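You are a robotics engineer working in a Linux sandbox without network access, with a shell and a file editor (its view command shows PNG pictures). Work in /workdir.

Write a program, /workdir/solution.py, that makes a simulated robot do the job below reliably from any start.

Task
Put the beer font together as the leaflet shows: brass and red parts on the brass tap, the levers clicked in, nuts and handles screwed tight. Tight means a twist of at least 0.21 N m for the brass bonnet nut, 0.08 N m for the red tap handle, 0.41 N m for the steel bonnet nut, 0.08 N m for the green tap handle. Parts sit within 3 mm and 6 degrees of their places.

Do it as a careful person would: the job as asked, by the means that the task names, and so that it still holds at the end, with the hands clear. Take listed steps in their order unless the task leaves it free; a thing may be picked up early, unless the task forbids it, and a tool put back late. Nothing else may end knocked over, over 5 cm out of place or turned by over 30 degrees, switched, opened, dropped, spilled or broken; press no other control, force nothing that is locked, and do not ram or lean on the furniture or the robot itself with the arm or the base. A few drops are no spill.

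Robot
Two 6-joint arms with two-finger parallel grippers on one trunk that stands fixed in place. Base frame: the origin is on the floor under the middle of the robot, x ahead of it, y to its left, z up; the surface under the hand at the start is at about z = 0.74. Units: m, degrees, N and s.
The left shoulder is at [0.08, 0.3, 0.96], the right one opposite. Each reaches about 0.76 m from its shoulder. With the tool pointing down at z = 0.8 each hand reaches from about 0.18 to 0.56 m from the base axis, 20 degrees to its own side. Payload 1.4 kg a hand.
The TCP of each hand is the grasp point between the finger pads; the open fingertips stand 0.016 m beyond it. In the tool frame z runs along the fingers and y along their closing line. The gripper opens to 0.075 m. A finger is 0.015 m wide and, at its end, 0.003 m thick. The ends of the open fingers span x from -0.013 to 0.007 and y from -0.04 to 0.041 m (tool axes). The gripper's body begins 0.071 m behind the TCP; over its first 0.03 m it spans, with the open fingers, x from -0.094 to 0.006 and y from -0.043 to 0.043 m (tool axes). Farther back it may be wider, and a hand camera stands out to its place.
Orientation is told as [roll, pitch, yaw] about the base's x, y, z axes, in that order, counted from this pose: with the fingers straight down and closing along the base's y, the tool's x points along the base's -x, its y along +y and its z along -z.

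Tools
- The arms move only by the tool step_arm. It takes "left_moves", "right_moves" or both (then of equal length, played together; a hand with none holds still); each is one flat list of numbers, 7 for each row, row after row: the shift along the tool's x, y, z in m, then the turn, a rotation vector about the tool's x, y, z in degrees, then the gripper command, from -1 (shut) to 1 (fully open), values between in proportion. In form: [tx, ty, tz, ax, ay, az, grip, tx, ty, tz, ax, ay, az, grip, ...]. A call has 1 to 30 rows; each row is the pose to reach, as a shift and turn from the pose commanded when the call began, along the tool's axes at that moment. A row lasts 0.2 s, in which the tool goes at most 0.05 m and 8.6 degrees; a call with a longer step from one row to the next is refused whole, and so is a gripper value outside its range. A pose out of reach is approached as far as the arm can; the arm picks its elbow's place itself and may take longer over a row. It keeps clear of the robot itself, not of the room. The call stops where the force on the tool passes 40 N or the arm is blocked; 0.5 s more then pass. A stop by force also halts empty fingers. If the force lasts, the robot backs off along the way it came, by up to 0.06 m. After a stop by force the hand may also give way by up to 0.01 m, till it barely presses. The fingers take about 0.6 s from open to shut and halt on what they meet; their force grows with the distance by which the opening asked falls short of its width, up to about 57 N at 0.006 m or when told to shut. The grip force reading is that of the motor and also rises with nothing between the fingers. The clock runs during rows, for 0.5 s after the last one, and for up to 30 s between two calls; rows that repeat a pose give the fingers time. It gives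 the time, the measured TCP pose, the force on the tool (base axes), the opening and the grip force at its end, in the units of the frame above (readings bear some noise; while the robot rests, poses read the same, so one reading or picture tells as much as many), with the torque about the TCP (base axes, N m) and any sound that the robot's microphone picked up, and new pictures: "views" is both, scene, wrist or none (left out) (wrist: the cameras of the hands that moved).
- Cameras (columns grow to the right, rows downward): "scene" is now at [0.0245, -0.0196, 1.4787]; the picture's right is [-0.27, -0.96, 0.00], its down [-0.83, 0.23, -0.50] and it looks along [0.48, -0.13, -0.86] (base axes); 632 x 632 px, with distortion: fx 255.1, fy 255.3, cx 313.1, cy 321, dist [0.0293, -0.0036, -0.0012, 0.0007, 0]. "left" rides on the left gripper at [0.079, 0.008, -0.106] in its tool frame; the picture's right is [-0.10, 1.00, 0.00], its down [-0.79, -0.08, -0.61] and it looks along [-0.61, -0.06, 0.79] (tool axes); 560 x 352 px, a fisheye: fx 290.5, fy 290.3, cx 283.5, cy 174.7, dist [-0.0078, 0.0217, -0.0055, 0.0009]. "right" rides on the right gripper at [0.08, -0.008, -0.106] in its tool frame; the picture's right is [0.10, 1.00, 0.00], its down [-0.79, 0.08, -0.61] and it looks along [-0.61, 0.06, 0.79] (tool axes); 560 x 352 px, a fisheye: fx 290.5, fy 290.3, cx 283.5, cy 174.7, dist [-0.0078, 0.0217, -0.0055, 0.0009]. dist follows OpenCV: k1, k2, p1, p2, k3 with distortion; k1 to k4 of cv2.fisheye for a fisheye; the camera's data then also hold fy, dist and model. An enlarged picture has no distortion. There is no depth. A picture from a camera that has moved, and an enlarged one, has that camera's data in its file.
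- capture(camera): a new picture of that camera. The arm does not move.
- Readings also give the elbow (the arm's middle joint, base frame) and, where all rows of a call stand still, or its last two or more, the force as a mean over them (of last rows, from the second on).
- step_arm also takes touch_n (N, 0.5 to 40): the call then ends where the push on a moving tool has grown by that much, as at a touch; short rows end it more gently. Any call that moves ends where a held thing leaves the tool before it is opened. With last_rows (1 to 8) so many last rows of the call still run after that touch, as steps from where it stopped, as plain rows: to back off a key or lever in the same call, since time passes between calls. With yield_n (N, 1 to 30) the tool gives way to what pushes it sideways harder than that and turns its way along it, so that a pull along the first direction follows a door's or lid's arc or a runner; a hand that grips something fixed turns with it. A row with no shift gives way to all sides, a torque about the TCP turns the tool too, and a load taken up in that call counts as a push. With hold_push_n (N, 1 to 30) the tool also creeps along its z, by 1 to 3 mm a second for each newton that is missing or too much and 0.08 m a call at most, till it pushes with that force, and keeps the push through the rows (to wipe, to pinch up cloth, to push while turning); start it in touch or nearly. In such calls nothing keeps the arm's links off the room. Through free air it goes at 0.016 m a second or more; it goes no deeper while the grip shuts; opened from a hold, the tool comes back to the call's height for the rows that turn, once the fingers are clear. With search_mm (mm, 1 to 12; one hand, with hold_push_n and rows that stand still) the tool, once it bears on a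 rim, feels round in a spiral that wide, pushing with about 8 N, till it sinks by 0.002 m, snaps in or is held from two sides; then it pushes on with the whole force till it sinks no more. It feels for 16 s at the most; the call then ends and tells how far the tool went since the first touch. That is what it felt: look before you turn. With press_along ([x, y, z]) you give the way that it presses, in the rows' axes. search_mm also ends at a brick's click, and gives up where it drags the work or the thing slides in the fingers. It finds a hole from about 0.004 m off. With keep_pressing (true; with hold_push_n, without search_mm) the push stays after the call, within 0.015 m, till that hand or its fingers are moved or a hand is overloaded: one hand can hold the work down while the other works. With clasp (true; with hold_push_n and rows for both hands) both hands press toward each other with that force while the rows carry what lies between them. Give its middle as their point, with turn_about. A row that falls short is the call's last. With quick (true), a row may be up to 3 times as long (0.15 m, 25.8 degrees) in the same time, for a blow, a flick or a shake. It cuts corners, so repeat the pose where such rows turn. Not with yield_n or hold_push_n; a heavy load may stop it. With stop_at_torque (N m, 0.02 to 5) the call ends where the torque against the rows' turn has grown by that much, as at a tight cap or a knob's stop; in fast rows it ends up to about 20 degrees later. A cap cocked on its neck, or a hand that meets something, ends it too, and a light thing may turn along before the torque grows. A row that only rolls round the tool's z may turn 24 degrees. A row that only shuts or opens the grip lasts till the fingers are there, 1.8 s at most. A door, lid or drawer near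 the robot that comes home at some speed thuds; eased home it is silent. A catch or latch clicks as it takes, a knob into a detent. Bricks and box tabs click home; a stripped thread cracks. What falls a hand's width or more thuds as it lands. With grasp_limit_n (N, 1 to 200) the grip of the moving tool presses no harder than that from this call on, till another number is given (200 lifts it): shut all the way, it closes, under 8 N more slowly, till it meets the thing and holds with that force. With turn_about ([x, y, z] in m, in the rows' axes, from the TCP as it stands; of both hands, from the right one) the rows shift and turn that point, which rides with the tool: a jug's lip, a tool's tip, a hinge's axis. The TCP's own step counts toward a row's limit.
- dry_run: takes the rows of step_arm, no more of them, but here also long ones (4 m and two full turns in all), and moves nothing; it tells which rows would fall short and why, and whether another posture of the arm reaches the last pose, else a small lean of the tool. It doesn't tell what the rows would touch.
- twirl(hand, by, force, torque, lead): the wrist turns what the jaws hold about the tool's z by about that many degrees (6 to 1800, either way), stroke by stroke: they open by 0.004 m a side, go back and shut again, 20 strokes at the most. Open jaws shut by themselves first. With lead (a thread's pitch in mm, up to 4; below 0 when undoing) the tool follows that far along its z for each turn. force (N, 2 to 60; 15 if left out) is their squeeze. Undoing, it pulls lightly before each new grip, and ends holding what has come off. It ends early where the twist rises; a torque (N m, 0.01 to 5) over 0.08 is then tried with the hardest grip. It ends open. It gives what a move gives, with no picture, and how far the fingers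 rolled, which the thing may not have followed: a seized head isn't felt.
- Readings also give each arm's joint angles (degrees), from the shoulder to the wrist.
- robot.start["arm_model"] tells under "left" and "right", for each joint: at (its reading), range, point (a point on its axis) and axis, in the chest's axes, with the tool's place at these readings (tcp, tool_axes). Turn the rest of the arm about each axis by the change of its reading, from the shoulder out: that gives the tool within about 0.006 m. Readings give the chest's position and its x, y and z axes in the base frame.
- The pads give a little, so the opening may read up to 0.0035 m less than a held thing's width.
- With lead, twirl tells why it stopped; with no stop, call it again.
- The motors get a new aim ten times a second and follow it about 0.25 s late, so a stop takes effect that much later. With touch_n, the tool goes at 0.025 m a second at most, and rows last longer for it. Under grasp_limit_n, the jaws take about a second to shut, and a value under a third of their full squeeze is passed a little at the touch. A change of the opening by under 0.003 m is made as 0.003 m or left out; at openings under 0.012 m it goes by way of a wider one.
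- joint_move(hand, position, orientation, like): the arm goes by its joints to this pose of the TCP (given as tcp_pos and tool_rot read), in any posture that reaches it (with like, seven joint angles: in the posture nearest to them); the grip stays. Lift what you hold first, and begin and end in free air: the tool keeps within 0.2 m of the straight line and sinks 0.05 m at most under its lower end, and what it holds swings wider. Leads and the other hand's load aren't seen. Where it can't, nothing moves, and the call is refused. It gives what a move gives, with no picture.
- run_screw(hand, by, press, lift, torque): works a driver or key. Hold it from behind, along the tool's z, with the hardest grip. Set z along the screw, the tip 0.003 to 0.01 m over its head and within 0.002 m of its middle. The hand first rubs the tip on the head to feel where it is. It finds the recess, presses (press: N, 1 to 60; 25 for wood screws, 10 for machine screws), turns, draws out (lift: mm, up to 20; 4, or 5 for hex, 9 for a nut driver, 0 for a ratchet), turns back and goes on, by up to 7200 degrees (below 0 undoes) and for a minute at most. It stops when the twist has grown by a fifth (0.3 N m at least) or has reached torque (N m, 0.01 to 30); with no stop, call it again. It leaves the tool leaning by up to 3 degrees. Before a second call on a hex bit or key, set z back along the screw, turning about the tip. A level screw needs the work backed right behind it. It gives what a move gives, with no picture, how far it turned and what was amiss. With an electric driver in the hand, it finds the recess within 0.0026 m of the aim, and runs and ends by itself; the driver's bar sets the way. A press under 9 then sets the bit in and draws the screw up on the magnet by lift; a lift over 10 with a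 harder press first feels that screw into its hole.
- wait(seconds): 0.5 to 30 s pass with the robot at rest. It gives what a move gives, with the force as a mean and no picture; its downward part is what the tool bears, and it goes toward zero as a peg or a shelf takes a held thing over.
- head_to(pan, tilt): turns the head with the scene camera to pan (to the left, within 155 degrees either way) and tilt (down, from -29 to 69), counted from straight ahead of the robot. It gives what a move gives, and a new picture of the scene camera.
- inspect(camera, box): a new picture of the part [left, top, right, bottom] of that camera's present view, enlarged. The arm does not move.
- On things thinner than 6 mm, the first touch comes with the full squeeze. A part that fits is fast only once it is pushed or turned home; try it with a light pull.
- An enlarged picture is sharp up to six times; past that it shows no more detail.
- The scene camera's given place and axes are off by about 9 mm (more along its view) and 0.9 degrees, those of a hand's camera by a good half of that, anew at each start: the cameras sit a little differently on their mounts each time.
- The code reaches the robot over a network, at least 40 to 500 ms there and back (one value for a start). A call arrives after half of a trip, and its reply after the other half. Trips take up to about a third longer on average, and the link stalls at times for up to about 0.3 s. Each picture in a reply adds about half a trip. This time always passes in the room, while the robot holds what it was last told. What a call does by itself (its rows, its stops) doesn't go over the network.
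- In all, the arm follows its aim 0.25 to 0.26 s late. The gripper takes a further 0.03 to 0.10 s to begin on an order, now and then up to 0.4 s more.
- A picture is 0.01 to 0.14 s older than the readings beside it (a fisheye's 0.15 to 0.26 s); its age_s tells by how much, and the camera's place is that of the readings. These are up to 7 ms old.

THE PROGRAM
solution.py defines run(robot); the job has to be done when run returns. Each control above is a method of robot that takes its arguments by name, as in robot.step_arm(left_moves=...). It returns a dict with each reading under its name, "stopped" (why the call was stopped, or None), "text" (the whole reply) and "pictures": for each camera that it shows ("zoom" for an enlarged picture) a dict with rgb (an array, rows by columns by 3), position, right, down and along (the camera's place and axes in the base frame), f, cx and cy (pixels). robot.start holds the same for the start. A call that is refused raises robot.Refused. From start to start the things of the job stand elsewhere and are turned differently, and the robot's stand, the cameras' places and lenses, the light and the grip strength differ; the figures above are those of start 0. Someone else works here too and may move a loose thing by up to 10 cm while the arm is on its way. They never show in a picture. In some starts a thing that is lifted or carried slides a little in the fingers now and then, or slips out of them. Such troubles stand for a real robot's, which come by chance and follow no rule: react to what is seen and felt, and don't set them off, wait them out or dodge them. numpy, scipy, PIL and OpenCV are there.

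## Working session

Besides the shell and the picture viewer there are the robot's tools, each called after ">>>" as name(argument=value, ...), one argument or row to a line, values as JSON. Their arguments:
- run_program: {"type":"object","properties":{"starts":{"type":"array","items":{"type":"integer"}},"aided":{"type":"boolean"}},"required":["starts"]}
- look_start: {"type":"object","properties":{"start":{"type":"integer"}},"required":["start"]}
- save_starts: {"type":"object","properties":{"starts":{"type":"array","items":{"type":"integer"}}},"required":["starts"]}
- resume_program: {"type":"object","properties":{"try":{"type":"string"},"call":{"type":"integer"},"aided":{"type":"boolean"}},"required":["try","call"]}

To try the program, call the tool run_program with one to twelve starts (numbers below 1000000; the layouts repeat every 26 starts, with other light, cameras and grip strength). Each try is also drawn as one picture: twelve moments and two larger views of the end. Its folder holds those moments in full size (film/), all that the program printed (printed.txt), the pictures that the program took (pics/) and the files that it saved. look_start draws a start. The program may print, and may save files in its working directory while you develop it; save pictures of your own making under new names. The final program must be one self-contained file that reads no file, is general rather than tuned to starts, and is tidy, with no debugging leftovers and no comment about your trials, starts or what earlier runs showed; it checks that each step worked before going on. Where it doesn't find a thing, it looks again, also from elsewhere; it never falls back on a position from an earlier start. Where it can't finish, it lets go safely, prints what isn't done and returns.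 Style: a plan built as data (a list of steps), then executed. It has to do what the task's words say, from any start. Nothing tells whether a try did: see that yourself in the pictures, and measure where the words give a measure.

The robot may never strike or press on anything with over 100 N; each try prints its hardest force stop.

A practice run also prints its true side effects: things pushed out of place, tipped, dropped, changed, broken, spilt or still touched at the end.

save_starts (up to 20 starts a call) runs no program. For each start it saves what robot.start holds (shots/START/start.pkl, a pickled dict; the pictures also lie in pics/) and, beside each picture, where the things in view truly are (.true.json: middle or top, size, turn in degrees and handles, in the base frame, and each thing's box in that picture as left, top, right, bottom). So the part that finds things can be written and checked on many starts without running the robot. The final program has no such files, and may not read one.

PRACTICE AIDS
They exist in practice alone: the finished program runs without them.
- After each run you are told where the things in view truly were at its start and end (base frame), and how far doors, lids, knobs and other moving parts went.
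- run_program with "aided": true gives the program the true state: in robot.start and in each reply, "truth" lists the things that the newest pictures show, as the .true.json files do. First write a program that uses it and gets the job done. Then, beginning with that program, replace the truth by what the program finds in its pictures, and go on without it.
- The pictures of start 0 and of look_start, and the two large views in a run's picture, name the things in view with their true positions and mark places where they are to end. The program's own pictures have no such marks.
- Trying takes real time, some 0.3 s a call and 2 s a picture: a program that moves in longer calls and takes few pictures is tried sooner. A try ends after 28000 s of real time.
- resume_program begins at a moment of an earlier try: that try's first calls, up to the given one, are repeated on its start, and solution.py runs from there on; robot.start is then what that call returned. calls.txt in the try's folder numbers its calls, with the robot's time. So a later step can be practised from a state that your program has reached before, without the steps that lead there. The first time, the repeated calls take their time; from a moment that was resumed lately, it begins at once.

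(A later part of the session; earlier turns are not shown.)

```bash
cd /workdir && cat src/c_motion.py
```

```text
# ---------------------------------------------------------------------------------------------- motion

STIFFNESS = np.array([200, 300, 350, 14, 14, 20])
FAR = 0.03


@dataclass
class Solid:
    """A box, or a drum about its z axis, swollen by a radius; with two zero sides it is a rod."""
    frame: np.ndarray
    half: np.ndarray
    radius: float = 0.0
    drum: bool = False

    def __post_init__(self):
        self.extent = abs(self.frame[:3, :3]) @ self.half + self.radius

    def distance(self, points):
        local = abs((points - self.frame[:3, 3]) @ self.frame[:3, :3])
        if self.drum:
            local[..., 0], local[..., 1] = np.hypot(local[..., 0], local[..., 1]), 0
        over = local - self.half
        return np.linalg.norm(np.maximum(over, 0), axis=-1) + np.minimum(over.max(-1), 0) - self.radius

    def room(self, points, radii):
        return self.distance(points) - radii


class Top(Solid):
    """A table. Its height is well known and a touch does no harm, so less room to it will do."""

    def room(self, points, radii):
        return 4 * super().room(points, radii) + 8 * MM


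def block(frame, low, high, radius=0.0, kind=Solid):
    """A solid between two corners, given in millimetres in a frame."""
    low, high = np.multiply(low, MM), np.multiply(high, MM)
    return kind(frame @ pose((low + high) / 2), np.maximum((high - low) / 2 - radius * MM, 0), radius * MM)


def rod(frame, start, end, radius):
    start, end = np.multiply(start, MM), np.multiply(end, MM)
    return Solid(frame @ along((start + end) / 2, end - start), np.array([0, 0, np.linalg.norm(end - start) / 2]), radius * MM)


FINGER = ((16, -5, 2), (10, -12, 4), (3, -18, 6), (-5, -25, 8), (-14, -34, 11), (-25, -45, 17), (-38, -62, 25), (-50, -99, 36), (-67, -99, 36))


def finger(gap, way, cuts=FINGER):
    """Points in millimetres on one finger, from cuts across it: z, the x of its slanted edge, and its thickness."""
    return [(x, way * (gap / MM / 2 + y), z, 0) for z, back, thick in cuts for x in np.linspace(7, back, 2 + int(-back / 14)) for y in (0, thick)]


def finger_balls(gap):
    return np.array(finger(gap, 1) + finger(gap, -1)) * MM


# Rows of x, y, z and radius, with a margin, in the axes of the tool and of the arm's links.
HAND_BALLS = MM * np.array([(x, y, -80, 18) for x in (-88, -58, -28, -4) for y in (-34, -12, 12, 34)]
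                           + [(-44, 0, z, 38) for z in (-110, -140, -175)] + [(-88, 0, -110, 22)]
                           + [(x, 0, -124, 14) for x in (0, 20, 40, 60)] + [(85, y, -120, 21) for y in (-9, 9)])
LINK_BALLS = {1: MM * np.array([(0, 0, z, 48) for z in range(-240, 1, 48)]),
              2: MM * np.array([(x, 0, 0, 44) for x in range(-240, 1, 40)]),
              3: MM * np.array([(50, 0, 0, 42), (72, 0, 0, 49), (20, 0, 45, 34)])}


def screen(balls, margin=0.7 * MM):
    """The faces of the convex hull around some balls, as something that blocks a camera's view."""
    points = balls[:, None, :3] + (balls[:, None, 3:] + margin) * unit(list(itertools.product((-1, 1), repeat=3))) * 1.3
    return ConvexHull(points.reshape(-1, 3)).equations


def screened(screens, points, eye):
    blocked = np.zeros(len(points), bool)
    for faces in screens:
        there, here = points @ faces[:, :3].T + faces[:, 3], faces[:, :3] @ eye + faces[:, 3]
        share = there / (there - here + 1e-12)
        entry, leave = np.where(there > here, share, 0).max(1), np.where(there < here, share, 1).min(1)
        blocked |= (np.maximum(entry, 0) < np.minimum(leave, 1)) & (here > 0).any()
    return blocked


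def least_distance(frames, balls, solids):
    """How far some balls that ride on a frame stay from all solids, for each of many frames."""
    points = apply(frames, balls[:, :3])
    least = np.full(points.shape[:-2], FAR)
    low, high = (points - balls[:, 3:]).min(-2) - FAR, (points + balls[:, 3:]).max(-2) + FAR
    for solid in solids:
        near = ((solid.frame[:3, 3] + solid.extent > low) & (solid.frame[:3, 3] - solid.extent < high)).all(-1)
        if near.any():
            least[near] = np.minimum(least[near], solid.room(points[near], balls[:, 3]).min(-1))
    return least


class Link:
    """The robot's controls, with the newest of each reading kept."""

    def __init__(self, robot):
        self.robot = robot
        self.readings, self.sounds = dict(robot.start), []

    def call(self, control, **arguments):
        reply = getattr(self.robot, control)(**arguments)
        self.readings.update(reply)
        if reply.get('heard'):
            self.sounds.append(str(reply['heard']))
        return reply

    def pause(self):
        """Let the arms come to rest, so that the next picture shows them where they are read."""
        self.call('wait', seconds=0.5)


class Hand:
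    """One arm with its gripper and camera. Poses given and returned are true ones, not the motors' readings."""

    def __init__(self, link, side, calibration):
        self.link, self.side, self.calibration = link, side, calibration
        self.arm = calibration.arms[side]
        self.grip, self.aim = 1.0, self.read
        self.lens = View(link.robot.start['pictures'][side])
        self.mount = inverse(self.read) @ self.lens.told
        self.reset_aim()

    def reading(self, name):
        return np.array(self.link.readings[f'{self.side}_{name}'], float)

    @property
    def q(self):
        return np.radians(self.reading('joint angles'))[Arm.JOINTS]

    @property
    def read(self):
        return pose(self.reading('tcp_pos'), Rotation.from_euler('xyz', self.reading('tool_rot'), degrees=True).as_matrix() @ TOOL_DOWN)

    @property
    def tool(self):
        return self.calibration.correction(self.side, self.q) @ self.read

    @property
    def gap(self):
        return float(self.reading('finger_gap'))

    def joints(self, tools):
        """The motors' angles that bring the tool to these poses."""
        q = self.arm.solve(tools)
        return q - self.calibration.error(self.side, q)

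    def tools(self, q):
        return self.arm.forward(q + self.calibration.error(self.side, q))

    def slack(self, tools):
        return self.arm.slack(self.joints(tools))

    def clearance(self, tools, gap, solids, load=None):
        """How far fingers, hand, arm and load stay from the solids, and the hand from its own arm, at each pose."""
        links = self.arm.chain(np.nan_to_num(self.arm.solve(tools)))[0]
        riders = [(tools, finger_balls(gap)), (tools, HAND_BALLS), (links[2], LINK_BALLS[2]), (links[3], LINK_BALLS[3])]
        least = [least_distance(*rider, solids) for rider in riders + ([] if load is None else [(tools, load)])]
        own = rod(np.eye(4), (0, 0, -330), (0, 0, -60), 50).distance(apply(inverse(links[1]) @ tools, HAND_BALLS[:, :3]))
        return np.min(least + [(own - HAND_BALLS[:, 3]).min(-1)], 0)

    def solids(self):
        """This arm as something for the other one to keep clear of."""
        links, tool = self.arm.chain(self.arm.solve(self.tool))
        return [rod(links[1], (0, 0, -330), (0, 0, 0), 60), rod(links[2], (-245, 0, 0), (0, 0, 0), 55),
                rod(links[3], (0, 0, 0), (75, 0, 0), 55), block(tool, (-110, -65, -210), (110, 65, 25))]

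    def follow(self, tools, lead=0.0, **options):
        """Aim at the poses in turn, a row each; lead is by how much the joints are aimed beyond them."""
        return self.send(self.joints(np.reshape(tools, (-1, 4, 4))) + lead, **options)

    def give(self, forces):
        """How far the soft joints give way to each of some forces on the tool."""
        return np.atleast_2d(forces) @ self.arm.jacobian(self.q[None])[0, :3] / STIFFNESS

    def press(self, forces):
        """Push with the forces in turn, a row each, and then ease off."""
        return self.send(self.arm.solve(self.aim) + self.give([*forces, (0, 0, 0)]))

    @property
    def lead(self):
        """By how much the joints are aimed beyond where sag and friction have left them."""
        return self.arm.solve(self.aim) - self.joints(self.tool)

    def send(self, q, **options):
        """Pass through aims that are given as the motors' angles; returns why the arm stopped short, or None."""
        if np.isnan(q).any():
            raise Trouble('a pose is out of reach')
        aims = self.arm.forward(q)
        aims = np.concatenate([line(a, b, 0.045, 8.2 * DEG) for a, b in zip([self.aim, *aims], aims)])
        for first in range(0, len(aims), 30):
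            steps = inverse(self.aim) @ aims[first:first + 30]
            rows = np.c_[steps[:, :3, 3], np.degrees(rotation_vector(steps[:, :3, :3])), np.full(len(steps), self.grip)]
            reply = self.link.call('step_arm', **{f'{self.side}_moves': rows.ravel().tolist()}, **options)
            self.aim = aims[first:first + 30][-1]
            if reply['stopped'] or 'out of reach' in reply['text']:
                self.reset_aim()
                return reply['stopped'] or 'out of reach'
        return None

    def reset_aim(self):
        """Rows count from the last aim, so set that to a known pose: the one that is read now."""
        self.aim = self.read
        with contextlib.suppress(self.link.robot.Refused):
            self.link.call('joint_move', hand=self.side, position=self.reading('tcp_pos').tolist(),
                           orientation=self.reading('tool_rot').tolist(), like=self.reading('joint angles').tolist())

    def move(self, goal, step=0.02):
        """Go straight to a pose, keeping the present lead, which makes up for sag and friction."""
        unhindered(self.follow(line(self.tool, goal, step), self.lead))

    def settle(self, goal, within=1 * MM, tries=3):
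        for _ in range(tries):
            miss = inverse(self.tool) @ goal
            if np.linalg.norm(miss[:3, 3]) < within and np.linalg.norm(rotation_vector(miss[:3, :3])) < 1 * DEG:
                break
            self.move(goal)

    def hold_still(self, rows=1, **options):
        return self.link.call('step_arm', **{f'{self.side}_moves': [0, 0, 0, 0, 0, 0, self.grip] * rows}, **options)

    def open(self, gap):
        self.grip = float(np.clip(2 * gap / FULL_GAP - 1, -1, 1))
        self.hold_still(2)

    def squeeze(self, force):
        self.grip = -1.0
        self.hold_still(3, grasp_limit_n=force)

    def route(self, goal, gap, solids, load=None, margin=0.015):
        """Poses along a free way to the goal, found by joining random waypoints to both ends; or None."""
        ends = np.array([self.q, self.joints(goal)])
        room = self.clearance(self.tools(ends), gap, solids, load) - 2 * MM

        def between(a, b):
            return np.linspace(a, b, 2 + int(abs(b - a).sum() / (3 * DEG)))

        def free(a, b):
            q = between(a, b)
            needed = np.minimum(margin, (room + 0.02 * abs(q[:, None] - ends).sum(-1)).min(1))
            return all((self.clearance(self.tools(q[::k]), gap, solids, load) >= needed[::k]).all() for k in (6, 1))

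        random, trees = np.random.default_rng(0), [[[ends[0]]], [[ends[1]]]]
        for attempt in range(400):
            spread = min(attempt, 60) * 0.5 * DEG
            via = ends[0] + random.random() * (ends[1] - ends[0]) + spread * (random.normal(size=6) - [0, 0.8, 0.4, 0, 0, 0])
            if attempt and self.arm.slack(via) < 3 * DEG:
                continue
            nearest = [min(tree, key=lambda way: abs(way[-1] - via).sum()) for tree in trees]
            joined = [free(way[-1], via) for way in nearest]
            if all(joined):
                way = nearest[0] + [via] + nearest[1][::-1]
                return thin_out(self.tool, self.tools(np.concatenate([between(a, b) for a, b in zip(way, way[1:])])))
            for tree, way, ok in zip(trees, nearest, joined):
                if ok:
                    tree.append(way + [via])
        return None

    def look(self, point=None, half=0.05):
        """A picture from the hand's camera: all of its view, or what lies within half of a point."""
        if point is None:
            view = View(self.link.call('capture', camera=self.side)['pictures'][self.side])
        else:
            box = zoom_box(self.lens, self.camera(self.tool), point, half)
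            view = View(self.link.call('inspect', camera=self.side, box=box)['pictures']['zoom'])
        view.frame, view.screens = self.camera(self.tool), self.screens(self.tool)[:5]
        return view

    def screens(self, tool):
        """Fingers, palm, wrist and arm as things that block a camera's view."""
        pieces = [finger(self.gap, way, cuts) for way in (1, -1) for cuts in (FINGER[:6], FINGER[5:])]
        pieces += [[(x, y, z, 0) for x in (-99, 7) for y in (-46, 46) for z in (-67, -92)], [(-44, 0, z, 32) for z in (-110, -190)]]
        pieces = [np.c_[apply(tool, piece[:, :3]), piece[:, 3]] for piece in (np.array(piece) * MM for piece in pieces)]
        joints = np.array([[*link[:3, 3], 0.045] for link in self.arm.chain(self.arm.solve(tool))[0]])
        return [screen(piece) for piece in pieces + [joints[k:k + 2] for k in range(3)]]

    def camera(self, tools):
        return tools @ self.mount @ small_pose(self.calibration.seats[self.side])


class Head:
    """The scene camera, turned to the bench once and left there."""

    def __init__(self, link, calibration):
        self.link, self.calibration = link, calibration
        self.lens = View(link.call('head_to', pan=0, tilt=60)['pictures']['scene'])

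    @property
    def frame(self):
        return self.lens.told @ small_pose(self.calibration.head)

    def look(self, point=None, half=None):
        if point is None:
            view = View(self.link.call('capture', camera='scene')['pictures']['scene'])
        else:
            view = View(self.link.call('inspect', camera='scene', box=zoom_box(self.lens, self.frame, point, half))['pictures']['zoom'])
        view.frame = self.frame
        return view


def unhindered(stop):
    if stop:
        raise Trouble(f'the arm did not get there: {stop}')


def thin_out(start, tools, step=0.04, turn=8 * DEG):
    """As few of the closely spaced poses as a row's limits allow."""
    kept = [start]
    for tool, following in zip(tools, tools[1:]):
        change = inverse(kept[-1]) @ following
        if np.linalg.norm(change[:3, 3]) > step or np.linalg.norm(rotation_vector(change[:3, :3])) > turn:
            kept.append(tool)
    return np.array(kept[1:] + [tools[-1]])


def zoom_box(lens, frame, point, half):
    middle = lens.project(np.asarray(point, float), frame)
    reach = min(lens.focal[0] * half / np.linalg.norm(point - frame[:3, 3]), lens.size.min() / 2 - 1)
    middle = np.clip(middle, reach, lens.size - 1 - reach)
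    return [int(round(v)) for v in (*(middle - reach), *(middle + reach))]
```

```bash
cd /workdir && cat src/d_vision.py src/e_models.py
```

```text
# ---------------------------------------------------------------------------------------------- shapes and their edges

class Lathe:
    """A turned body about the z axis of a frame, from its cross-section: (radius, height) corners in millimetres."""
    GRID = 0.1 * MM

    def __init__(self, corners, frame=np.eye(4), smooth=()):
        self.corners, self.frame, self.smooth = np.array(corners, float) * MM, frame, smooth
        self.low = self.corners[:, 1].min() - 5 * self.GRID
        cells = np.round((self.corners - [0, self.low]) / self.GRID).astype(np.int32)
        section = cv2.fillPoly(np.zeros(cells.max(0)[::-1] + 6, np.uint8), [cells], 1)
        self.section = cv2.erode(section, np.ones((5, 5), np.uint8)) > 0

    def solid(self, frame):
        (_, low), (radius, high) = self.corners.min(0), self.corners.max(0)
        return Solid(frame @ self.frame @ pose(UP * (low + high) / 2), np.array([radius, radius, (high - low) / 2]), drum=True)

    def contains(self, points):
        local = apply(inverse(self.frame), points)
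        column, row = np.hypot(local[:, 0], local[:, 1]) / self.GRID, (local[:, 2] - self.low) / self.GRID
        return self.section[np.clip(row, 0, len(self.section) - 1).astype(int), np.minimum(column, self.section.shape[1] - 1).astype(int)]

    def edges(self, eye, spacing):
        """Points and tangents along the rims and along the outline that an eye sees."""
        x, y, z = apply(inverse(self.frame), eye)
        points, tangents = [], []
        for k, (radius, height) in enumerate(self.corners):
            if radius and k not in self.smooth:
                a = np.linspace(0, 2 * np.pi, int(2 * np.pi * radius / spacing) + 1, endpoint=False)
                points.append(np.c_[radius * np.cos(a), radius * np.sin(a), height + 0 * a])
                tangents.append(np.c_[-np.sin(a), np.cos(a), 0 * a])
        for (r0, z0), (r1, z1) in zip(self.corners, self.corners[1:]):
            cosine = (r0 + (z - z0) * (r1 - r0) / (z1 - z0)) / max(np.hypot(x, y), 1e-9) if z1 > z0 and r0 else 2
            for a in np.arctan2(y, x) + np.arccos(cosine) * np.array([1, -1]) if abs(cosine) < 1 else ():
                ends = np.array([[r * np.cos(a), r * np.sin(a), h] for r, h in ((r0, z0), (r1, z1))])
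                points.append(dots(*ends, spacing))
                tangents.append(unit(ends[1] - ends[0]) + 0 * points[-1])
        return apply(self.frame, np.concatenate(points)), np.concatenate(tangents) @ self.frame[:3, :3].T


class Brick:
    """A box between two corners in millimetres."""

    def __init__(self, low, high):
        self.low, self.high = np.multiply(low, MM), np.multiply(high, MM)

    def solid(self, frame):
        return block(frame, self.low / MM, self.high / MM)

    def contains(self, points):
        return ((points > self.low + 0.2 * MM) & (points < self.high - 0.2 * MM)).all(-1)

    def edges(self, eye, spacing):
        corners = np.array(list(itertools.product(*zip(self.low, self.high))))
        pairs = [(a, b) for a, b in itertools.combinations(corners, 2) if (a != b).sum() == 1]
        points = [dots(a, b, spacing) for a, b in pairs]
        return np.concatenate(points), np.concatenate([unit(b - a) + 0 * p for (a, b), p in zip(pairs, points)])


def dots(start, end, spacing):
    count = int(round(np.linalg.norm(end - start) / spacing))
    return start + (np.arange(count)[:, None] + 0.5) / max(count, 1) * (end - start)


def skin(shape, spacing=5 * MM):
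    """Points all round a shape."""
    return np.concatenate([piece.edges(eye, spacing)[0] for piece in shape for eye in ([9, 0, 0], [0, 9, 0])])


def hidden(points, eye, things, reach=0.15):
    """Which points an eye can't see because one of some things, each a shape and its pose, is in between."""
    steps = np.linspace(0, 1, 36) ** 1.7 * reach
    probes = (points[:, None] + unit(eye - points)[:, None] * steps[:, None]).reshape(-1, 3)
    inside = np.zeros(len(probes), bool)
    for shape, frame in things:
        local = apply(inverse(frame), probes)
        for piece in shape:
            inside |= piece.contains(local)
    return inside.reshape(len(points), len(steps)).any(1)


def visible_edges(shape, frame, eye, spacing, cover=()):
    """The edges of a shape (a list of pieces), in its own frame, that neither itself nor the covering things hide."""
    points, tangents = map(np.concatenate, zip(*(piece.edges(apply(inverse(frame), eye), spacing) for piece in shape)))
    seen = ~hidden(apply(frame, points), eye, [(shape, frame), *cover])
    return points[seen], tangents[seen]


def edge_field(view, blur):
    """For each pixel how surely an edge passes close by, as a vector with twice the angle of its normal."""
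    if not view.fields:
        light = cv2.GaussianBlur(np.log(view.rgb.astype(np.float32) + 12), (0, 0), 1.1)
        gx, gy = cv2.Sobel(light, -1, 1, 0) / 8, cv2.Sobel(light, -1, 0, 1) / 8
        tensor = np.dstack([(gx * gx - gy * gy).mean(-1), (2 * gx * gy).mean(-1)])
        power = np.linalg.norm(tensor, axis=-1) + 1e-9
        ridge = (power / cv2.dilate(power, np.ones((3, 3), np.uint8))) ** 2
        view.fields[0] = tensor * (ridge / (power + 0.025 ** 2))[..., None]
    level = max(0.7, 2 ** (round(2 * np.log2(blur)) / 2))
    if level not in view.fields:
        spread = cv2.GaussianBlur(view.fields[0], (0, 0), level) * np.hypot(level, 0.7) * 1.4
        view.fields[level] = spread / np.maximum(np.linalg.norm(spread, axis=-1, keepdims=True), 1)
    return view.fields[level]


def agreement(view, points, tangents, frames, blur):
    """For each pose and edge point, from -1 to 1, how well the picture shows that edge; blur is in metres."""
    places = apply(frames, points)
    pixels = view.project(places)
    way = unit(view.project(places + 0.3 * MM * tangents @ np.swapaxes(frames[..., :3, :3], -1, -2)) - pixels)
    scale = view.focal[0] / np.median(np.linalg.norm(places - view.position, axis=-1))
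    values = sample(edge_field(view, blur * scale), pixels)
    return view.inside(pixels, 2) * (values[..., 0] * (way[..., 1] ** 2 - way[..., 0] ** 2) - 2 * values[..., 1] * way[..., 0] * way[..., 1])


class Match:
    """Scores poses of a shape against pictures. What is visible is settled once, at a nearby pose, and edges
    that crowd together there share their weight."""

    def __init__(self, views, shape, frame, spacing, cover=()):
        self.sights = []
        for view in views:
            points, tangents = visible_edges(shape, frame, view.position, spacing, cover)
            places = apply(frame, points)
            seen = view.inside(view.project(places), 4) & ~screened(view.screens, places, view.position)
            if seen.sum() >= 8:
                rays = unit(places[seen] - view.position) * np.linalg.norm(frame[:3, 3] - view.position)
                weights = 1 / np.exp(-(cdist(rays, rays) / spacing) ** 2).sum(1)
                self.sights.append((view, points[seen], tangents[seen], weights / weights.sum()))

    def score(self, frames, blur):
        scores = [agreement(view, points, tangents, frames, blur) @ weights for view, points, tangents, weights in self.sights]
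        return np.mean(scores, 0) if scores else 0 * frames[..., 0, 0]


def moved(frame, centre, changes):
    """A pose shifted and turned about one of its points by each row of six numbers, in base axes."""
    changes = np.asarray(changes, float)
    return shifted(turned(frame, apply(frame, centre), rotation(changes[..., 3:])), changes[..., :3])


def fit(views, shape, frame, freedom, centre=(0, 0, 0), blurs=(1.5 * MM, 0.6 * MM, 0.2 * MM), spacing=1.5 * MM, cover=(), pull=0.004):
    """The pose near a guess at which a shape's edges fit the pictures best, and its score.

    Each row of freedom is one way in which the guess may be off, at its usual size.
    """
    random, freedom = np.random.default_rng(0), np.atleast_2d(freedom)
    best, spread = np.zeros(len(freedom)), np.eye(len(freedom))
    for stage, blur in enumerate(blurs):
        match = Match(views, shape, moved(frame, centre, best @ freedom), spacing, cover)
        for turn in range(5):
            tries = random.multivariate_normal(best, spread, 90 if stage or turn else 150 * len(freedom))
            tries[0] = best
            scores = match.score(moved(frame, centre, tries @ freedom), blur)
            order = np.argsort(pull * (tries ** 2).sum(1) - scores)
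            best, score = tries[order[0]], scores[order[0]]
            offsets = tries[order[:14]] - best
            spread = 0.25 * spread * (turn > 0 or stage > 0) + offsets.T @ offsets / 14 + 1e-6 * np.eye(len(best))
    return moved(frame, centre, best @ freedom), float(score)


def freedom(shift=(0, 0, 0), turn=(0, 0, 0), axes=np.eye(3)):
    """Rows for fit: shifts in millimetres along the given axes and turns in degrees about them."""
    rows = np.diag(np.r_[np.multiply(shift, MM), np.multiply(turn, DEG)]) @ np.kron(np.eye(2), axes.T)
    return rows[abs(rows).sum(1) > 0]


def tint(rgb, colour):
    """How surely each pixel has a colour, from 0 to 1."""
    red, green, blue = np.moveaxis(np.log(rgb.astype(np.float32) + 8), -1, 0)
    warm, yellow = red - green, green - blue
    grey = (0.3 - np.hypot(warm, yellow)) / 0.15
    conditions = {'red': [(warm - 0.9 * yellow - 0.45) / 0.25],
                  'green': [(-warm - 0.1) / 0.2, (yellow - 0.1) / 0.15],
                  'brass': [(yellow - 0.5 * warm - 0.27) / 0.1, (warm + 0.05) / 0.1],
                  'steel': [grey],
                  'white': [grey, (green - 4.3) / 0.3],
                  'black': [grey + 1, (4.6 - green) / 0.3]}
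    return np.clip(np.min(conditions[colour], 0), 0, 1)


def outline(view, points):
    """The convex outline of some points in a picture."""
    return cv2.convexHull(np.round(np.clip(view.project(points), -1e4, 1e4)).astype(np.int32))


def painted(view, points, colour):
    """The share of a colour within the outline of some points."""
    hull = outline(view, points)
    left, top, width, height = cv2.boundingRect(np.clip(hull, 0, view.size - 1).astype(np.int32))
    inner = cv2.fillConvexPoly(np.zeros((height, width), np.uint8), hull - [left, top], 1)
    return float((tint(view.rgb[top:top + height, left:left + width], colour) * inner).sum() / max(inner.sum(), 1))


def templates(view, shape, frame, spacing, stride):
    """Weights for a shape's edges and colour, weights for edges that run on beyond its ends, and the pixel at which both begin."""
    points, tangents = visible_edges(shape, frame, view.position, spacing)
    low, high = points[:, 2].min(), points[:, 2].max()
    beyond = points + UP * 0.45 * (high - low) * np.sign(points[:, 2:] - (low + high) / 2)
    runs_on = (frame[2, 2] < 0.7) & (abs(tangents[:, 2]) > 0.7) & ((beyond[:, 2] < low) | (beyond[:, 2] > high))
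    layer = np.repeat([0, 1], [len(points), runs_on.sum()])
    points, tangents = np.r_[points, beyond[runs_on]], np.r_[tangents, tangents[runs_on]]
    pixels = view.project(apply(frame, points)) / stride
    way = unit(view.project(apply(frame, points + MM * tangents)) / stride - pixels)
    corner = np.floor(pixels.min(0)).astype(int) - 4
    columns, rows = np.round(pixels - corner).astype(int).T
    out = np.zeros((2, rows.max() + 5, columns.max() + 5, 3), np.float32)
    out[layer, rows, columns, :2] = np.c_[way[:, 1] ** 2 - way[:, 0] ** 2, -2 * way[:, 0] * way[:, 1]]
    out /= np.linalg.norm(out[0], axis=-1).sum()
    inner = cv2.fillConvexPoly(np.zeros(out.shape[1:3], np.uint8), outline(view, apply(frame, skin(shape[:1]))) // stride - corner, 1)
    rim = cv2.dilate(inner, np.ones((7, 7), np.uint8)) - inner
    out[0, ..., 2] = 0.6 * (inner / inner.sum() - rim / rim.sum())
    return out, corner


def search(bench, shape, stances, colour, blur, count, trust=1.0, cell=0.2):
    """The poses on the whole bench map at which a shape's edges and colour fit best, in any of some stances, and their scores.

    Trust weighs the two layers of the edge field and the colour, pixel by pixel.
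    """
    stride = max(1, round(blur / bench.step))
    layers = np.dstack([edge_field(bench, blur / bench.step), cv2.blur(tint(bench.rgb, colour), (stride, stride))])
    coloured = ndimage.maximum_filter(cv2.blur(layers[::stride, ::stride, 2], (3, 3)), 25) > 0.4
    layers = (layers * trust)[::stride, ::stride].astype(np.float32)
    best, choice = np.zeros(coloured.shape), np.zeros(coloured.shape, int)
    side = int(cell / bench.step / stride)
    for row, column in itertools.product(range(0, len(layers), side), range(0, layers.shape[1], side)):
        middle, window = np.array([column, row]) + side // 2, np.s_[row:row + side, column:column + side]
        for k, stance in enumerate(stances if coloured[window].any() else ()):
            weights, corner = templates(bench, shape, shifted(stance, bench.place(middle * stride) * [1, 1, 0]), 1.5 * blur, stride)
            size = np.add(best[window].shape, weights.shape[1:3]) - 1
            patch = cv2.warpAffine(layers, np.c_[np.eye(2), side // 2 - corner], size[::-1])
            itself, beyond = (cv2.matchTemplate(patch, layer, cv2.TM_CCORR) for layer in weights)
            scores = (itself - np.maximum(beyond, 0)) * coloured[window]
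            choice[window][scores > best[window]] = k
            best[window] = np.maximum(best[window], scores)
    peaks = np.argwhere((best == ndimage.maximum_filter(best, 9)) & (best > 0))
    peaks = tuple(peaks[np.argsort(-best[tuple(peaks.T)])[:count]].T)
    return shifted(stances[choice[peaks]], bench.place(np.array(peaks[::-1]).T * stride) * [1, 1, 0]), best[peaks]


# ---------------------------------------------------------------------------------------------- the things of the job

def at_mm(x=0, y=0, z=0, axis=None):
    return pose(np.array([x, y, z]) * MM) if axis is None else along(np.array([x, y, z]) * MM, axis)


def drum(start, end, radius):
    length = np.linalg.norm(np.subtract(end, start))
    return Lathe([(0, 0), (radius, 0), (radius, length), (0, length)], at_mm(*start, np.subtract(end, start)))


def raised(shape, height):
    """A turned shape, moved along its axis by some millimetres."""
    return [Lathe(piece.corners / MM + [0, height], smooth=piece.smooth) for piece in shape]


SHAPES = {
    'badge': [Lathe([(0, -3), (26.5, -3), (31, -3), (31, 3), (0, 3)], at_mm(z=52, axis=(1, 0, 0))), Brick((-2, -12, 0), (2, 12, 24))],
    'lever': [Lathe([(0, 0), (4.9, 0), (7.5, 3), (7.5, 14), (3.95, 16.6), (3.95, 39.5), (4.4, 40), (4.4, 53), (3.4, 54), (0, 54)], smooth=[3, 4, 5, 6, 7])],
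    'ring': [Lathe([(4.8, 0), (11, 0.2), (11, 4.8), (5.75, 5), (4.8, 4.3)])],
    'nut': [Lathe([(13, 0), (15.5, 0), (16, 0.5), (16, 17), (15, 18), (5.1, 18), (5.1, 15), (12, 15), (12, 1)], smooth=[1, 7, 8])],
    'collar': [Lathe([(4.9, 0), (10.5, 0), (10.3, 7), (9.9, 8.8), (8.8, 10), (5.4, 10), (4.9, 9.3)], smooth=[2, 3])],
    'handle': [Lathe([(0, 16), (9.3, 16), (13.9, 84), (13.1, 90), (10.7, 93.5), (7, 95), (0, 95)], smooth=range(7)),
               Lathe([(5.8, 0), (10, 0.1), (10, 16.3), (0, 16.3), (0, 14), (4.75, 14), (4.75, 0.9)], smooth=[5])],
}

# The font's frame lies on the bench, midway below the necks of the two taps.
NECKS = {'brass': at_mm(0, 62, 236), 'steel': at_mm(0, -62, 236)}
SOCKET_FROM_NECK = at_mm(85, 0, 16)
NECK = [Lathe([(7.85, -22), (12.8, -22), (12.8, -14.8), (11.8, -14.8), (11.8, -1), (10.85, 0), (8.9, 0), (7.85, -1)], smooth=[0, 1, 3, 4])]
SOCKET = [Brick((-6, -15.5, -17), (6, 15.5, 0))]
TAP = [drum((-26, 0, -31), (56, 0, -31), 14), drum((-20, 0, -37), (-35, 0, -53), 8), drum((-35, 0, -50), (-42, 0, -80), 8)]
PLATE = [Brick((-104, -125, 0), (126, 125, 5)), Brick((-96, -112, 5), (13, 112, 23))]
TOWER = [drum((86, 0, 5), (86, 0, 12), 41), drum((86, 0, 5), (86, 0, 205), 28), drum((86, -108, 205), (86, 108, 205), 32)]
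FRONT, WALL = -225, 190
LEAFLET = [Brick((0, -210, 0), (3, 210, 306))]
LEAFLET_LEAN = 13.5 * DEG
HOLDERS = {
    'ring': [Brick((-25, -78, 0), (25, 78, 15)), drum((0, 59, 15), (0, 59, 34), 10), drum((0, -50, 15), (0, -50, 25), 4), drum((0, 5, 15), (0, 5, 25), 7)],
    'badge': [Brick((-25, -65, 0), (25, 65, 15)), Brick((-6, -46, 15), (6, -14, 30)), drum((0, 41, 15), (0, 41, 30), 4)],
}
ON_HOLDER = {'ring': at_mm(0, 5, 25), 'badge': at_mm(0, -30, 16)}
```

```bash
cd /workdir && cat src/g_plan.py && cat dev.py sh.py e10.py mk.sh off2.py ed.py
```

```text
# ---------------------------------------------------------------------------------------------- grips and ways

TIP_CORNERS = np.array([[7, 0, 16], [-5, 0, 16]]) * MM
HOVER = 35 * MM
RETREAT = pose([0, 0, -45 * MM])


def straddle(lean, beyond, low, flipped=False):
    """The tool's pose in the frame of a turned part: the fingertips reach beyond its axis and down to low (millimetres)."""
    axes = tool_axes(0, lean * DEG) @ about(2, flipped * np.pi)
    corners = TIP_CORNERS @ axes.T
    return pose([beyond * MM - corners[:, 0].max(), 0, low * MM - corners[:, 2].min()], axes)


@dataclass
class Grip:
    tool: np.ndarray  # in the part's frame
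    width: float
    penalty: float
    for_tap: bool     # the others serve to bring a part to a better place on the bench

    @property
    def opening(self):
        return min(self.width + 11 * MM, FULL_GAP)


def upright_grips(width, *lows):
    return [Grip(straddle(lean, 7, low), width * MM, abs(lean - 35) / 200 + 0.2 * k, lean >= 0)
            for k, low in enumerate(lows) for lean in (-15, 0, 12, 24, 32, 40, 47, 53, 60, 68)]


def side_grips(beyond, stations):
    """Grips across a long part; a station is the fingers' low, the width there, a penalty, and whether it suits the tap."""
    return [Grip(straddle(lean, beyond * depth, low, flipped), width * MM, abs(lean - 90) / 150 + penalty + 0.5 * (1 - depth), for_tap and not flipped)
            for low, width, penalty, for_tap in stations for lean in range(48, 133, 14) for flipped in (False, True) for depth in (1, 0.55)]


def rim_grips(width):
    choices = [(lean, roll, about(0, roll * DEG) @ tool_axes(0, lean * DEG)) for lean in range(20, 91, 10) for roll in range(-45, 46, 15)]
    return [Grip(pose(UP * 52 * MM - axes @ UP * 5 * MM, axes), width * MM, abs(roll) / 300 + abs(lean - 50) / 600, True) for lean, roll, axes in choices]


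@dataclass
class Fitting:
    """How a kind of part is held and put on. The heights are those of its foot over the neck or socket."""
    grips: list
    squeeze: float
    ready: float     # clear of the tap
    entry: float     # where it has to be lined up
    release: float
    seat: float
    hole: float = 0  # how far above its foot it has to be lined up


LEVER_STATIONS = [(31, 8, 0, True), (41, 8.5, 0.15, True), (19, 8, 0.1, False), (2, 14.5, 0.1, False)]
HANDLE_STATIONS = [(3, 19.5, 0, True), (24, 21, 0.2, True), (46, 24, 0.3, True), (70, 27, 0.2, False)]
FITTINGS = {
    'badge': Fitting(rim_grips(61), 30, 18 * MM, 0, -17 * MM, -16.5 * MM),
    'lever': Fitting(side_grips(3.5, LEVER_STATIONS), 45, 16 * MM, 0, -18 * MM, -18 * MM),
    'ring': Fitting(upright_grips(21, -4, 0.3), 20, 52 * MM, 36 * MM, 7 * MM, 0),
    'nut': Fitting(upright_grips(31, 2, 7), 30, 48 * MM, 21 * MM, -4 * MM, -8 * MM, hole=15 * MM),
    'collar': Fitting(upright_grips(20, 1), 25, 50 * MM, 36 * MM, 12 * MM, 10 * MM),
    'handle': Fitting(side_grips(7, HANDLE_STATIONS), 45, 52 * MM, 36 * MM, 27 * MM, 20.5 * MM),
}


def upward(tools):
    """The way up that keeps a part between the fingers."""
    closing = tools[..., :3, 1]
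    return unit(UP - closing * closing[..., 2:])


def rate(hand, passes, gap, solids):
    """How easily a hand gets through some poses (first axis), for each of many choices: 0 is barely, 1 is well."""
    quality = hand.slack(passes).min(0) / (12 * DEG)
    reached = quality > 0
    if reached.any():
        room = hand.clearance(passes[:, reached].reshape(-1, 4, 4), gap, solids).reshape(len(passes), -1).min(0)
        quality[reached] = np.minimum(quality[reached], room / (12 * MM))
    return quality


def in_sight(eyes, point, solids):
    """From which of some places nothing blocks the view of a point."""
    probes = point + (eyes - point)[:, None] * np.linspace(0.12, 0.9, 14)[:, None]
    return least_distance(pose(probes.reshape(-1, 3)), np.zeros((1, 4)), solids).reshape(probes.shape[:2]).min(1) > 1 * MM


@dataclass
class Option:
    """A hand and a grip for a part whose frame is spun about its axis to suit them."""
    hand: Hand
    grip: Grip
    frame: np.ndarray
    quality: float


@dataclass
class Way:
    """A hand takes a part from source to target with one grip."""
    hand: Hand
    grip: Grip
    source: np.ndarray
    target: np.ndarray
    merit: float
    to_tap: bool = True


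def best_way(starts, ends):
    ways = [Way(a.hand, a.grip, a.frame, b.frame, min(a.quality, b.quality, 1) * (1 - a.grip.penalty + 0.05 * (min(a.quality, 2) + min(b.quality, 2))))
            for a in starts for b in ends if a.hand is b.hand and a.grip is b.grip]
    return max(ways, key=lambda way: way.merit, default=Way(None, None, None, None, 0))


class Planner:
    """Chooses the hand and the grip for one part."""

    def __init__(self, hands, scene, part):
        self.hands, self.scene, self.part, self.fitting = hands, scene, part, FITTINGS[part.kind]
        self.spins = pose(axes=about(2, np.radians([0] if part.kind == 'badge' else range(0, 360, 10))))
        self.solids = scene.solids([part])

    def bench_passes(self, tools):
        return np.array([shifted(tools, share * HOVER * upward(tools)) for share in (0, 0.5, 1)])

    def tap_passes(self, tools):
        released = shifted(tools, UP * self.fitting.release)
        return np.array([released, released @ RETREAT, shifted(tools, UP * self.fitting.ready)])

    def options(self, frame, choices, passes, solids, rise=0.0):
        """Those of some pairs of a hand and a grip that can be used on the part in a pose, each with its best spin."""
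        frames = (frame if self.part.kind == 'badge' else along(frame[:3, 3], frame[:3, 2])) @ self.spins
        found = []
        for hand, grip in choices:
            tools = frames @ grip.tool
            usable = np.flatnonzero((abs(tools[:, 2, 1]) < 0.75) & (tools[:, 2, 2] < 0.5) & (hand.slack(tools) > 0))
            if len(usable):
                way = passes(tools[usable])
                quality = rate(hand, way, grip.opening, solids)
                quality *= np.where(in_sight(hand.camera(way[-1])[:, :3, 3], apply(frame, MIDDLES[self.part.kind]) + UP * rise, solids), 1, 0.4)
                best = np.argmax(np.minimum(quality, 1.5) * (1 - 0.8 * abs(tools[usable, 2, 1])) + 0.02 * quality)
                found.append(Option(hand, grip, frames[usable[best]], quality[best]))
        return [option for option in found if option.quality > 0]

    def on_bench(self, frame, choices, solids=None):
        return self.options(frame, choices, self.bench_passes, solids or self.solids)

    def way(self):
        """The way to the tap or, if that is poor, to a free spot on the bench from which there is a good one."""
        part, scene = self.part, self.scene
        choices = list(itertools.product(self.hands, self.fitting.grips))
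        at_tap = self.options(scene.mount(part), [choice for choice in choices if choice[1].for_tap], self.tap_passes, scene.solids_round(part), self.fitting.ready)
        here = self.on_bench(part.frame, choices)
        if max((option.quality for option in here), default=0) < 0.1:
            here = self.on_bench(part.frame, choices, scene.solids([other for other in scene.parts.values() if not other.fitted])) or here
        best = best_way(here, at_tap)
        if best.merit < 0.45:
            best = self.detour(*map(leading, (here, at_tap)), best)
        if best.hand is None:
            raise Trouble('no hand can take it')
        return best

    def detour(self, here, at_tap, best):
        bar = 1.4 * best.merit
        for frame in self.scene.free_spots(self.part.kind, 80) if here else ():
            second = best_way(self.on_bench(frame, [(option.hand, option.grip) for option in at_tap]), at_tap)
            if second.merit < max(bar, 0.45):
                continue
            first = best_way(here, self.on_bench(frame, [(option.hand, option.grip) for option in here]))
            merit = min(first.merit, second.merit) * (0.7 + 0.3 * min(second.merit, 1))
            if merit > bar:
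                best, bar, first.to_tap = first, merit, False
            if bar > 0.8 * best_way(here, here).merit and not best.to_tap:
                break
        return best


def leading(options, count=4):
    """The best few options of each hand."""
    ranked = sorted(options, key=lambda option: -min(option.quality, 1) * (1 - option.grip.penalty))
    return [option for k, option in enumerate(ranked) if sum(other.hand is option.hand for other in ranked[:k]) < count]


SIGHT = unit([-0.35, 0, 0.94])


def spotter_pose(spotter, worker, point, marks, solids, obstacles):
    """A pose from which the idle hand's camera sees some marks round a point, across the working hand's view; or None."""
    headings, leans, distances = (a.ravel() for a in np.meshgrid(np.radians(range(-110, 111, 10)), np.radians(range(25, 91, 13)), (0.26, 0.31, 0.37)))
    axes = tool_axes(headings, leans)
    tools = pose(point - np.einsum('nij,nj->ni', axes, spotter.mount[:3, 3] + distances[:, None] * SIGHT), axes)
    tools = np.concatenate([[spotter.tool], tools])
    quality = np.minimum(rate(spotter, tools[None], spotter.gap, obstacles + worker.solids()) / 2, 1)
    tools, quality = tools[quality > 0.4], quality[quality > 0.4]
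    if not len(tools):
        return None
    cameras, screens = spotter.camera(tools), worker.screens(worker.tool)
    offsets = point - cameras[:, :3, 3]
    facing = np.einsum('nij,j,ni->n', tools[:, :3, :3], SIGHT, unit(offsets)) > np.cos(12 * DEG)
    across = np.linalg.norm(np.cross(unit(offsets), unit(point - worker.camera(worker.tool)[:3, 3])), axis=-1)
    seen = np.array([1 - screened(screens, marks, eye).mean() for eye in cameras[:, :3, 3]])
    merit = facing * in_sight(cameras[:, :3, 3], point, solids) * quality ** 0.5 * across * seen / np.linalg.norm(offsets, axis=-1) ** 0.5
    merit *= np.where(abs(tools - spotter.tool).max((1, 2)) < 1e-9, 1.25, 1)
    return tools[merit.argmax()] if merit.max() > 0.25 else None


@dataclass
class Thread:
    """How a part is screwed down: squeezes in newtons, twists in newton metres."""
    turns: float
    width: float
    low: float       # of the fingertips over the part's foot, in millimetres
    squeeze: float   # while running it down; the pads slip before the thread can strip
    stop: float
    final_squeeze: float
    needed: float
    aim: float


THREADS = {
    ('nut', 'brass'): Thread(3, 31 * MM, 2, 18, 0.17, 28, 0.21, 0.38),
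    ('nut', 'steel'): Thread(3, 31 * MM, 2, 25, 0.2, 60, 0.41, 0.7),
    ('handle', 'brass'): Thread(4, 19.5 * MM, 4, 25, 0.14, 45, 0.08, 0.27),
    ('handle', 'steel'): Thread(4, 19.5 * MM, 4, 25, 0.14, 45, 0.08, 0.27),
}


def stroke_plan(hands, scene, part):
    """The hand, the grip and the headings, from first to last, of the longest easy clockwise stroke round a part."""
    fitting, thread = FITTINGS[part.kind], THREADS[part.kind, part.tap]
    headings, best = np.radians(range(120, -121, -5)), (0,)
    frames, solids = pose(scene.mount(part)[:3, 3], about(2, headings)), scene.solids_round(part)
    for hand, lean in itertools.product(hands, (62, 70, 80, 90)):
        held = straddle(lean, 10, thread.low)
        tools = shifted(frames @ held, UP * fitting.seat)
        quality = rate(hand, np.array([tools, tools @ RETREAT, shifted(tools, UP * 8 * MM)]), thread.width + 16 * MM, solids)
        for first, count in itertools.product(range(len(headings)), range(7, 24)):
            span = quality[first:first + count]
            merit = len(span) * min(span.min(), 0.8) + np.minimum(span, 2).mean()
            if span.min() > 0.3 and merit > best[0]:
                best = merit, hand, held, headings[first:first + count]
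    if not best[0]:
        raise Trouble('no hand can turn it')
    return best[1:]


def calibration_poses(hand, scene, solids, count):
    """Poses with widely differing joint angles, in each of which the hand's camera looks at bare wood."""
    random, tries = np.random.default_rng(0), 6000
    wood = scene.wood(0.16)
    spots = random.choice(scene.bench.points[wood >= min(0.6, np.percentile(wood, 80))], tries)
    axes = tool_axes(random.uniform(-120, 120, tries) * DEG, random.uniform(-35, 22, tries) * DEG) @ about(0, random.uniform(-28, 28, tries) * DEG)
    rays = axes @ hand.mount[:3, 2]
    tools = pose(spots - rays * random.uniform(0.24, 0.34, (tries, 1)) - axes @ hand.mount[:3, 3], axes)
    tools = tools[(rays[:, 2] < -0.55) & (hand.slack(tools) > 15 * DEG)][:500]
    tools = tools[hand.clearance(tools, FULL_GAP, solids) > 0.9 * FAR]
    q, chosen = hand.joints(tools) * [2, 2, 2, 1.5, 1.5, 0.6], [0]
    while len(chosen) < min(count, len(tools)):
        chosen.append(cdist(q, q[chosen]).min(1).argmax())
    return tools[chosen[:len(tools)]]

# ---- dev helpers
import pickle,sys,time,os
from PIL import Image
np.set_printoptions(precision=1,suppress=True,linewidth=220)
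LOG=[];BASE=[0];OUT=[];SHOTS=[]
_print=print
def note(*a):
    OUT.append(' '.join(['[%d]'%(BASE[0]+len(LOG))]+[str(x) for x in a]))
def print(*a,**k): note(*a);_print(OUT[-1][:170])
_call=Link.call
def _logged(self,control,**a):
    r=_call(self,control,**a)
    d={k:v for k,v in r.items() if k not in('pictures','arm_model')}
    d['call']=control;d['args']=a;LOG.append(d)
    odd=[l for l in r['text'].split('\n') if l.startswith(('heard','stopped','the ')) or 'out of reach' in l]
    if odd: note('  !!',control,' | '.join(odd)[:200])
    return r
Link.call=_logged
def draw2(v,items,size=330):
    im=(255*(v.rgb/255.)**0.75).astype(np.uint8)
    for (shape,frame),c in zip(items,((0,255,255),(255,0,255),(255,255,0))):
        p,t=visible_edges(shape,frame,v.position,2*MM);p=apply(frame,p);p=p[~screened(v.screens,p,v.position)]
        for u in v.project(p): cv2.circle(im,tuple(int(x) for x in np.round(np.clip(u,-9,9999)*16)),18,c,-1,cv2.LINE_AA,4)
    if v.frame[2,1]>0: im=im[::-1,::-1]
    return cv2.resize(im,(size,size),interpolation=cv2.INTER_AREA)
_fit=fit
def fit(views,shape,frame,ways,centre=(0,0,0),*a,**k):
    t=time.process_time();P,s=_fit(views,shape,frame,ways,centre,*a,**k);who=sys._getframe(1)
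    if who.f_code.co_name.startswith('<'): who=who.f_back
    who=who.f_code.co_name
    if who not in('lying_loose','find_holders','on_holders','find_font'):
        note('    fit',who,'%.2f'%s,'d',(apply(P,centre)-apply(frame,centre))*1000,'r',rotation_vector(P[:3,:3]@frame[:3,:3].T)/DEG,'%.1fs'%(time.process_time()-t))
        if who not in('register','look_at_hold'):
            for v in views:
                im=draw2(v,[(shape,P)]+list(k.get('cover',()))[:1]*(who!='spot_on_bench'));cv2.putText(im,'%d %s %.2f'%(BASE[0]+len(LOG),who,s),(3,12),0,0.42,(255,255,0),1,cv2.LINE_AA);SHOTS.append((BASE[0]+len(LOG),cv2.imencode('.jpg',im[...,::-1])[1]))
    return P,s
NAMES={'badge':'beer badge','lever':'tap lever','ring':'bearing ring','nut':'bonnet nut','collar':'collar','handle':'tap handle'}
def true_of(job,part,near=None):
    c=[t for t in job.link.readings.get('truth',[]) if t['name']==f'{part.colour} {NAMES[part.kind]}']
    if near is not None: c.sort(key=lambda t:np.linalg.norm(np.array(t['centre'])-near))
    return c[0] if c else None
def tt(job,part,near=None):
    t=true_of(job,part,near);return t and 'true %s yaw %s tilt %s'%(t['centre'],t['yaw'],t['tilt'])
def hl(T): return 'head %.0f lean %.0f side %.0f'%(np.degrees(np.arctan2(-T[0,1],T[1,1])),np.degrees(np.arccos(-T[2,2])),np.degrees(np.arcsin(T[2,1])))
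def hook(cls,name,after):
    f=getattr(cls,name)
    def g(self,*a,**k):
        r=f(self,*a,**k);after(self,r,*a,**k);return r
    setattr(cls,name,g)
def _way(p,w): note('  way',p.part,w.hand.side,'tap' if w.to_tap else 'REGRASP','m %.2f'%w.merit,'w %.0f'%(w.grip.width*1000),'at',p.part.middle*1000,'take',hl(w.source@w.grip.tool),'leave',hl(w.target@w.grip.tool))
hook(Planner,'way',_way)
def _obs(j,seen,*a):
    h=j.hold.way.hand;rel=j.hold.frame[:3,3]-j.hold.way.target[:3,3]
    note('  seen',rel*1000,'tilt',j.hold.frame[:2,2]/DEG,'err',j.hold.error*1000,'F',h.reading('contact_force'),'gap %.1f'%(h.gap*1000),tt(j,j.hold.part,j.hold.frame[:3,3]))
hook(Job,'observe',_obs)
hook(Job,'post_spotter',lambda j,r,*a:note('  spotter','head' if r is j.head else hl(r.tool)))
hook(Job,'height_on_tap',lambda j,r,part,eyes,h:note('  on tap %.1f (%.1f) score %.2f'%(r[0]*1000,h*1000,r[1]),tt(j,part,j.scene.mount(part)[:3,3])))
hook(Hand,'squeeze',lambda h,r,f:note('    squeeze',f,'gap %.1f'%(h.gap*1000),'F',h.reading('contact_force'),hl(h.tool)))
hook(Hand,'settle',lambda h,r,goal,*a:note('    settle miss',(h.tool-goal)[:3,3]*1000,'lead',h.lead/DEG))
hook(Calibration,'fit',lambda c,r,*a:note('  calibration rms %.2f'%r,len(c.sights),'head',c.head*np.r_[[1000]*3,[1/DEG]*3]))
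def _follow(h,r,tools,lead=0,**k):
    if k or (np.ndim(lead) and len(tools)==3 and np.allclose(tools[0],tools[2])):
        F,M=h.reading('contact_force'),h.reading('wrist_torque');note('    turn',hl(h.tool),'F',F,'Mz %.2f'%M[2],'miss',(h.tool-tools[-1])[:3,3]*1000,(r or '')[:50])
hook(Hand,'follow',_follow)
def _survey(sc,r,head):
    T={}
    for d in LOG[-12:]:
        for t in d.get('truth',[]): T[t['name'],t['centre'][1]>sc.font[1,3] and 'ring' in t['name']]=t
    o=[]
    for p in sc.parts.values():
        if p.fitted: continue
        c=[t for t in T.values() if t['name']==f'{p.colour} {NAMES[p.kind]}']
        if p.frame is None: o.append(f'{p}: NONE');continue
        e=min([p.middle-t['centre'] for t in c],key=np.linalg.norm,default=None)
        o.append(f'{p.tap[0]}{p.kind[:3]} '+('?' if e is None else str(np.round(e*1000).astype(int))))
    note('  survey font',sc.font[:3,3]*1000,len(sc.holders),' '.join(o))
hook(Scene,'survey',_survey)
def save_state(job,k):
    sc=job.scene;b=sc.bench
    pickle.dump(dict(n=BASE[0]+len(LOG),k=k,cal=(job.calibration.head,job.calibration.flex,job.calibration.zeros,job.calibration.seats),font=sc.font,leaflet=sc.leaflet,holders=sc.holders,
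        parts={key:(p.frame,p.fitted) for key,p in sc.parts.items()},hands=[(h.grip,h.aim,h.mount) for h in job.hands],told=job.head.lens.told,readings={k:v for k,v in job.link.readings.items() if k not in('pictures',)}),open(f'state{k}.pkl','wb'))
    if k==1: save_fixed(job)
def save_fixed(job):
    b=job.scene.bench;f=b.fields;b.fields={};pickle.dump(dict(bench={k:(v.astype(np.uint8) if k in('rgb','seen') else v) for k,v in b.__dict__.items() if k!='points'},head=job.head.lens.__dict__|dict(fields={}),lenses=[h.lens.__dict__|dict(fields={}) for h in job.hands],arms={s:a.__dict__ for s,a in job.calibration.arms.items()}),open('fixed.pkl','wb'));b.fields=f
def make(cls,d):
    o=object.__new__(cls);o.__dict__.update(d);return o
def load_state(robot,run,k,fixed=None):
    S=pickle.load(open(f'/workdir/runs/{run}/state{k}.pkl','rb'));X=pickle.load(open(f'/workdir/runs/{fixed or run}/fixed.pkl','rb'));BASE[0]=S['n']
    link=make(Link,dict(robot=robot,readings={**S['readings'],**(robot.start if robot else {})},sounds=[]));cal=Calibration({s:make(Arm,d) for s,d in X['arms'].items()});cal.head,cal.flex,cal.zeros,cal.seats=S['cal']
    hands=[make(Hand,dict(link=link,side=s,calibration=cal,arm=cal.arms[s],grip=g,aim=a,mount=m,lens=make(View,l))) for s,(g,a,m),l in zip(PARKED,S['hands'],X['lenses'])]
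    sc=Scene();sc.font,sc.leaflet,sc.holders=S['font'],S['leaflet'],S['holders'];b=sc.bench=make(BenchMap,X['bench']);b.points=b.place(np.stack(np.meshgrid(*map(np.arange,b.size)),-1))
    for key,(f,fitted) in S['parts'].items(): sc.parts[key].frame,sc.parts[key].fitted=f,fitted
    job=make(Job,dict(link=link,calibration=cal,hands=hands,scene=sc,head=make(Head,dict(link=link,calibration=cal,lens=make(View,X['head']))),hold=None,calibrated=True))
    return job
def _step(name):
    f=getattr(Job,name)
    def g(self,*a):
        k=PLAN.index((name,*a));note('STEP',k,describe(name,*a),'clock',self.link.readings['clock'],'cpu %.0f'%time.process_time())
        r=f(self,*a);save_state(self,k+1);flush();return r
    setattr(Job,name,g)
for _n in('prepare','fit','screw','finish'): _step(_n)
def flush():
    open('notes.txt','w').write('\n'.join(OUT)+'\n');pickle.dump(SHOTS,open('shots.pkl','wb'))
def run(robot):
    try: main(robot)
    except Exception:
        import traceback;note(traceback.format_exc());_print(traceback.format_exc()[-600:])
    finally: note('END clock',LOG and LOG[-1].get('clock'),'cpu %.0f'%time.process_time());flush();pickle.dump(LOG,open('log.pkl','wb'))
import pickle,sys,cv2,numpy as np
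run=sys.argv[1];lo,hi=(int(sys.argv[2]),int(sys.argv[3])) if len(sys.argv)>2 else (0,10**9);size=int(sys.argv[4]) if len(sys.argv)>4 else 250
ims=[cv2.resize(cv2.imdecode(j,1),(size,size),interpolation=cv2.INTER_AREA) for n,j in pickle.load(open(f'runs/{run}/shots.pkl','rb')) if lo<=n<=hi][:24]
c=min(len(ims),1500//size);W=np.zeros((size*-(-len(ims)//c),size*c,3),np.uint8)
for k,i in enumerate(ims): W[k//c*size:k//c*size+size,k%c*size:k%c*size+size]=i
cv2.imwrite('pics/a.png',W)
def main(robot):
    global ATTEMPTS
    ATTEMPTS=1;Job.recover=lambda s:None
    load_state(robot,'029_start0',1).execute(PLAN[1:])
#!/bin/bash
cat src/[a-x]_*.py dev.py $1 > solution.py
import glob,os
os.environ['OMP_NUM_THREADS']='1'
for _f in sorted(glob.glob('/workdir/src/[a-x]_*.py'))+['/workdir/dev.py']: exec(compile(open(_f).read(),_f,'exec'))
import builtins
print=builtins.print
def note(*a): print(*a)
def sub(f,a,b):
    s=open(f).read();assert a in s,(f,a[:60]);open(f,'w').write(s.replace(a,b,1))
def between(f,a,b,new):
    s=open(f).read();i=s.index(a);j=s.index(b,i);open(f,'w').write(s[:i]+new+s[j:])
A,B,C,D,E,F,G,H=['/workdir/src/'+n+'.py' for n in('a_core','b_calib','c_motion','d_vision','e_models','f_scene','g_plan','h_job')]
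```

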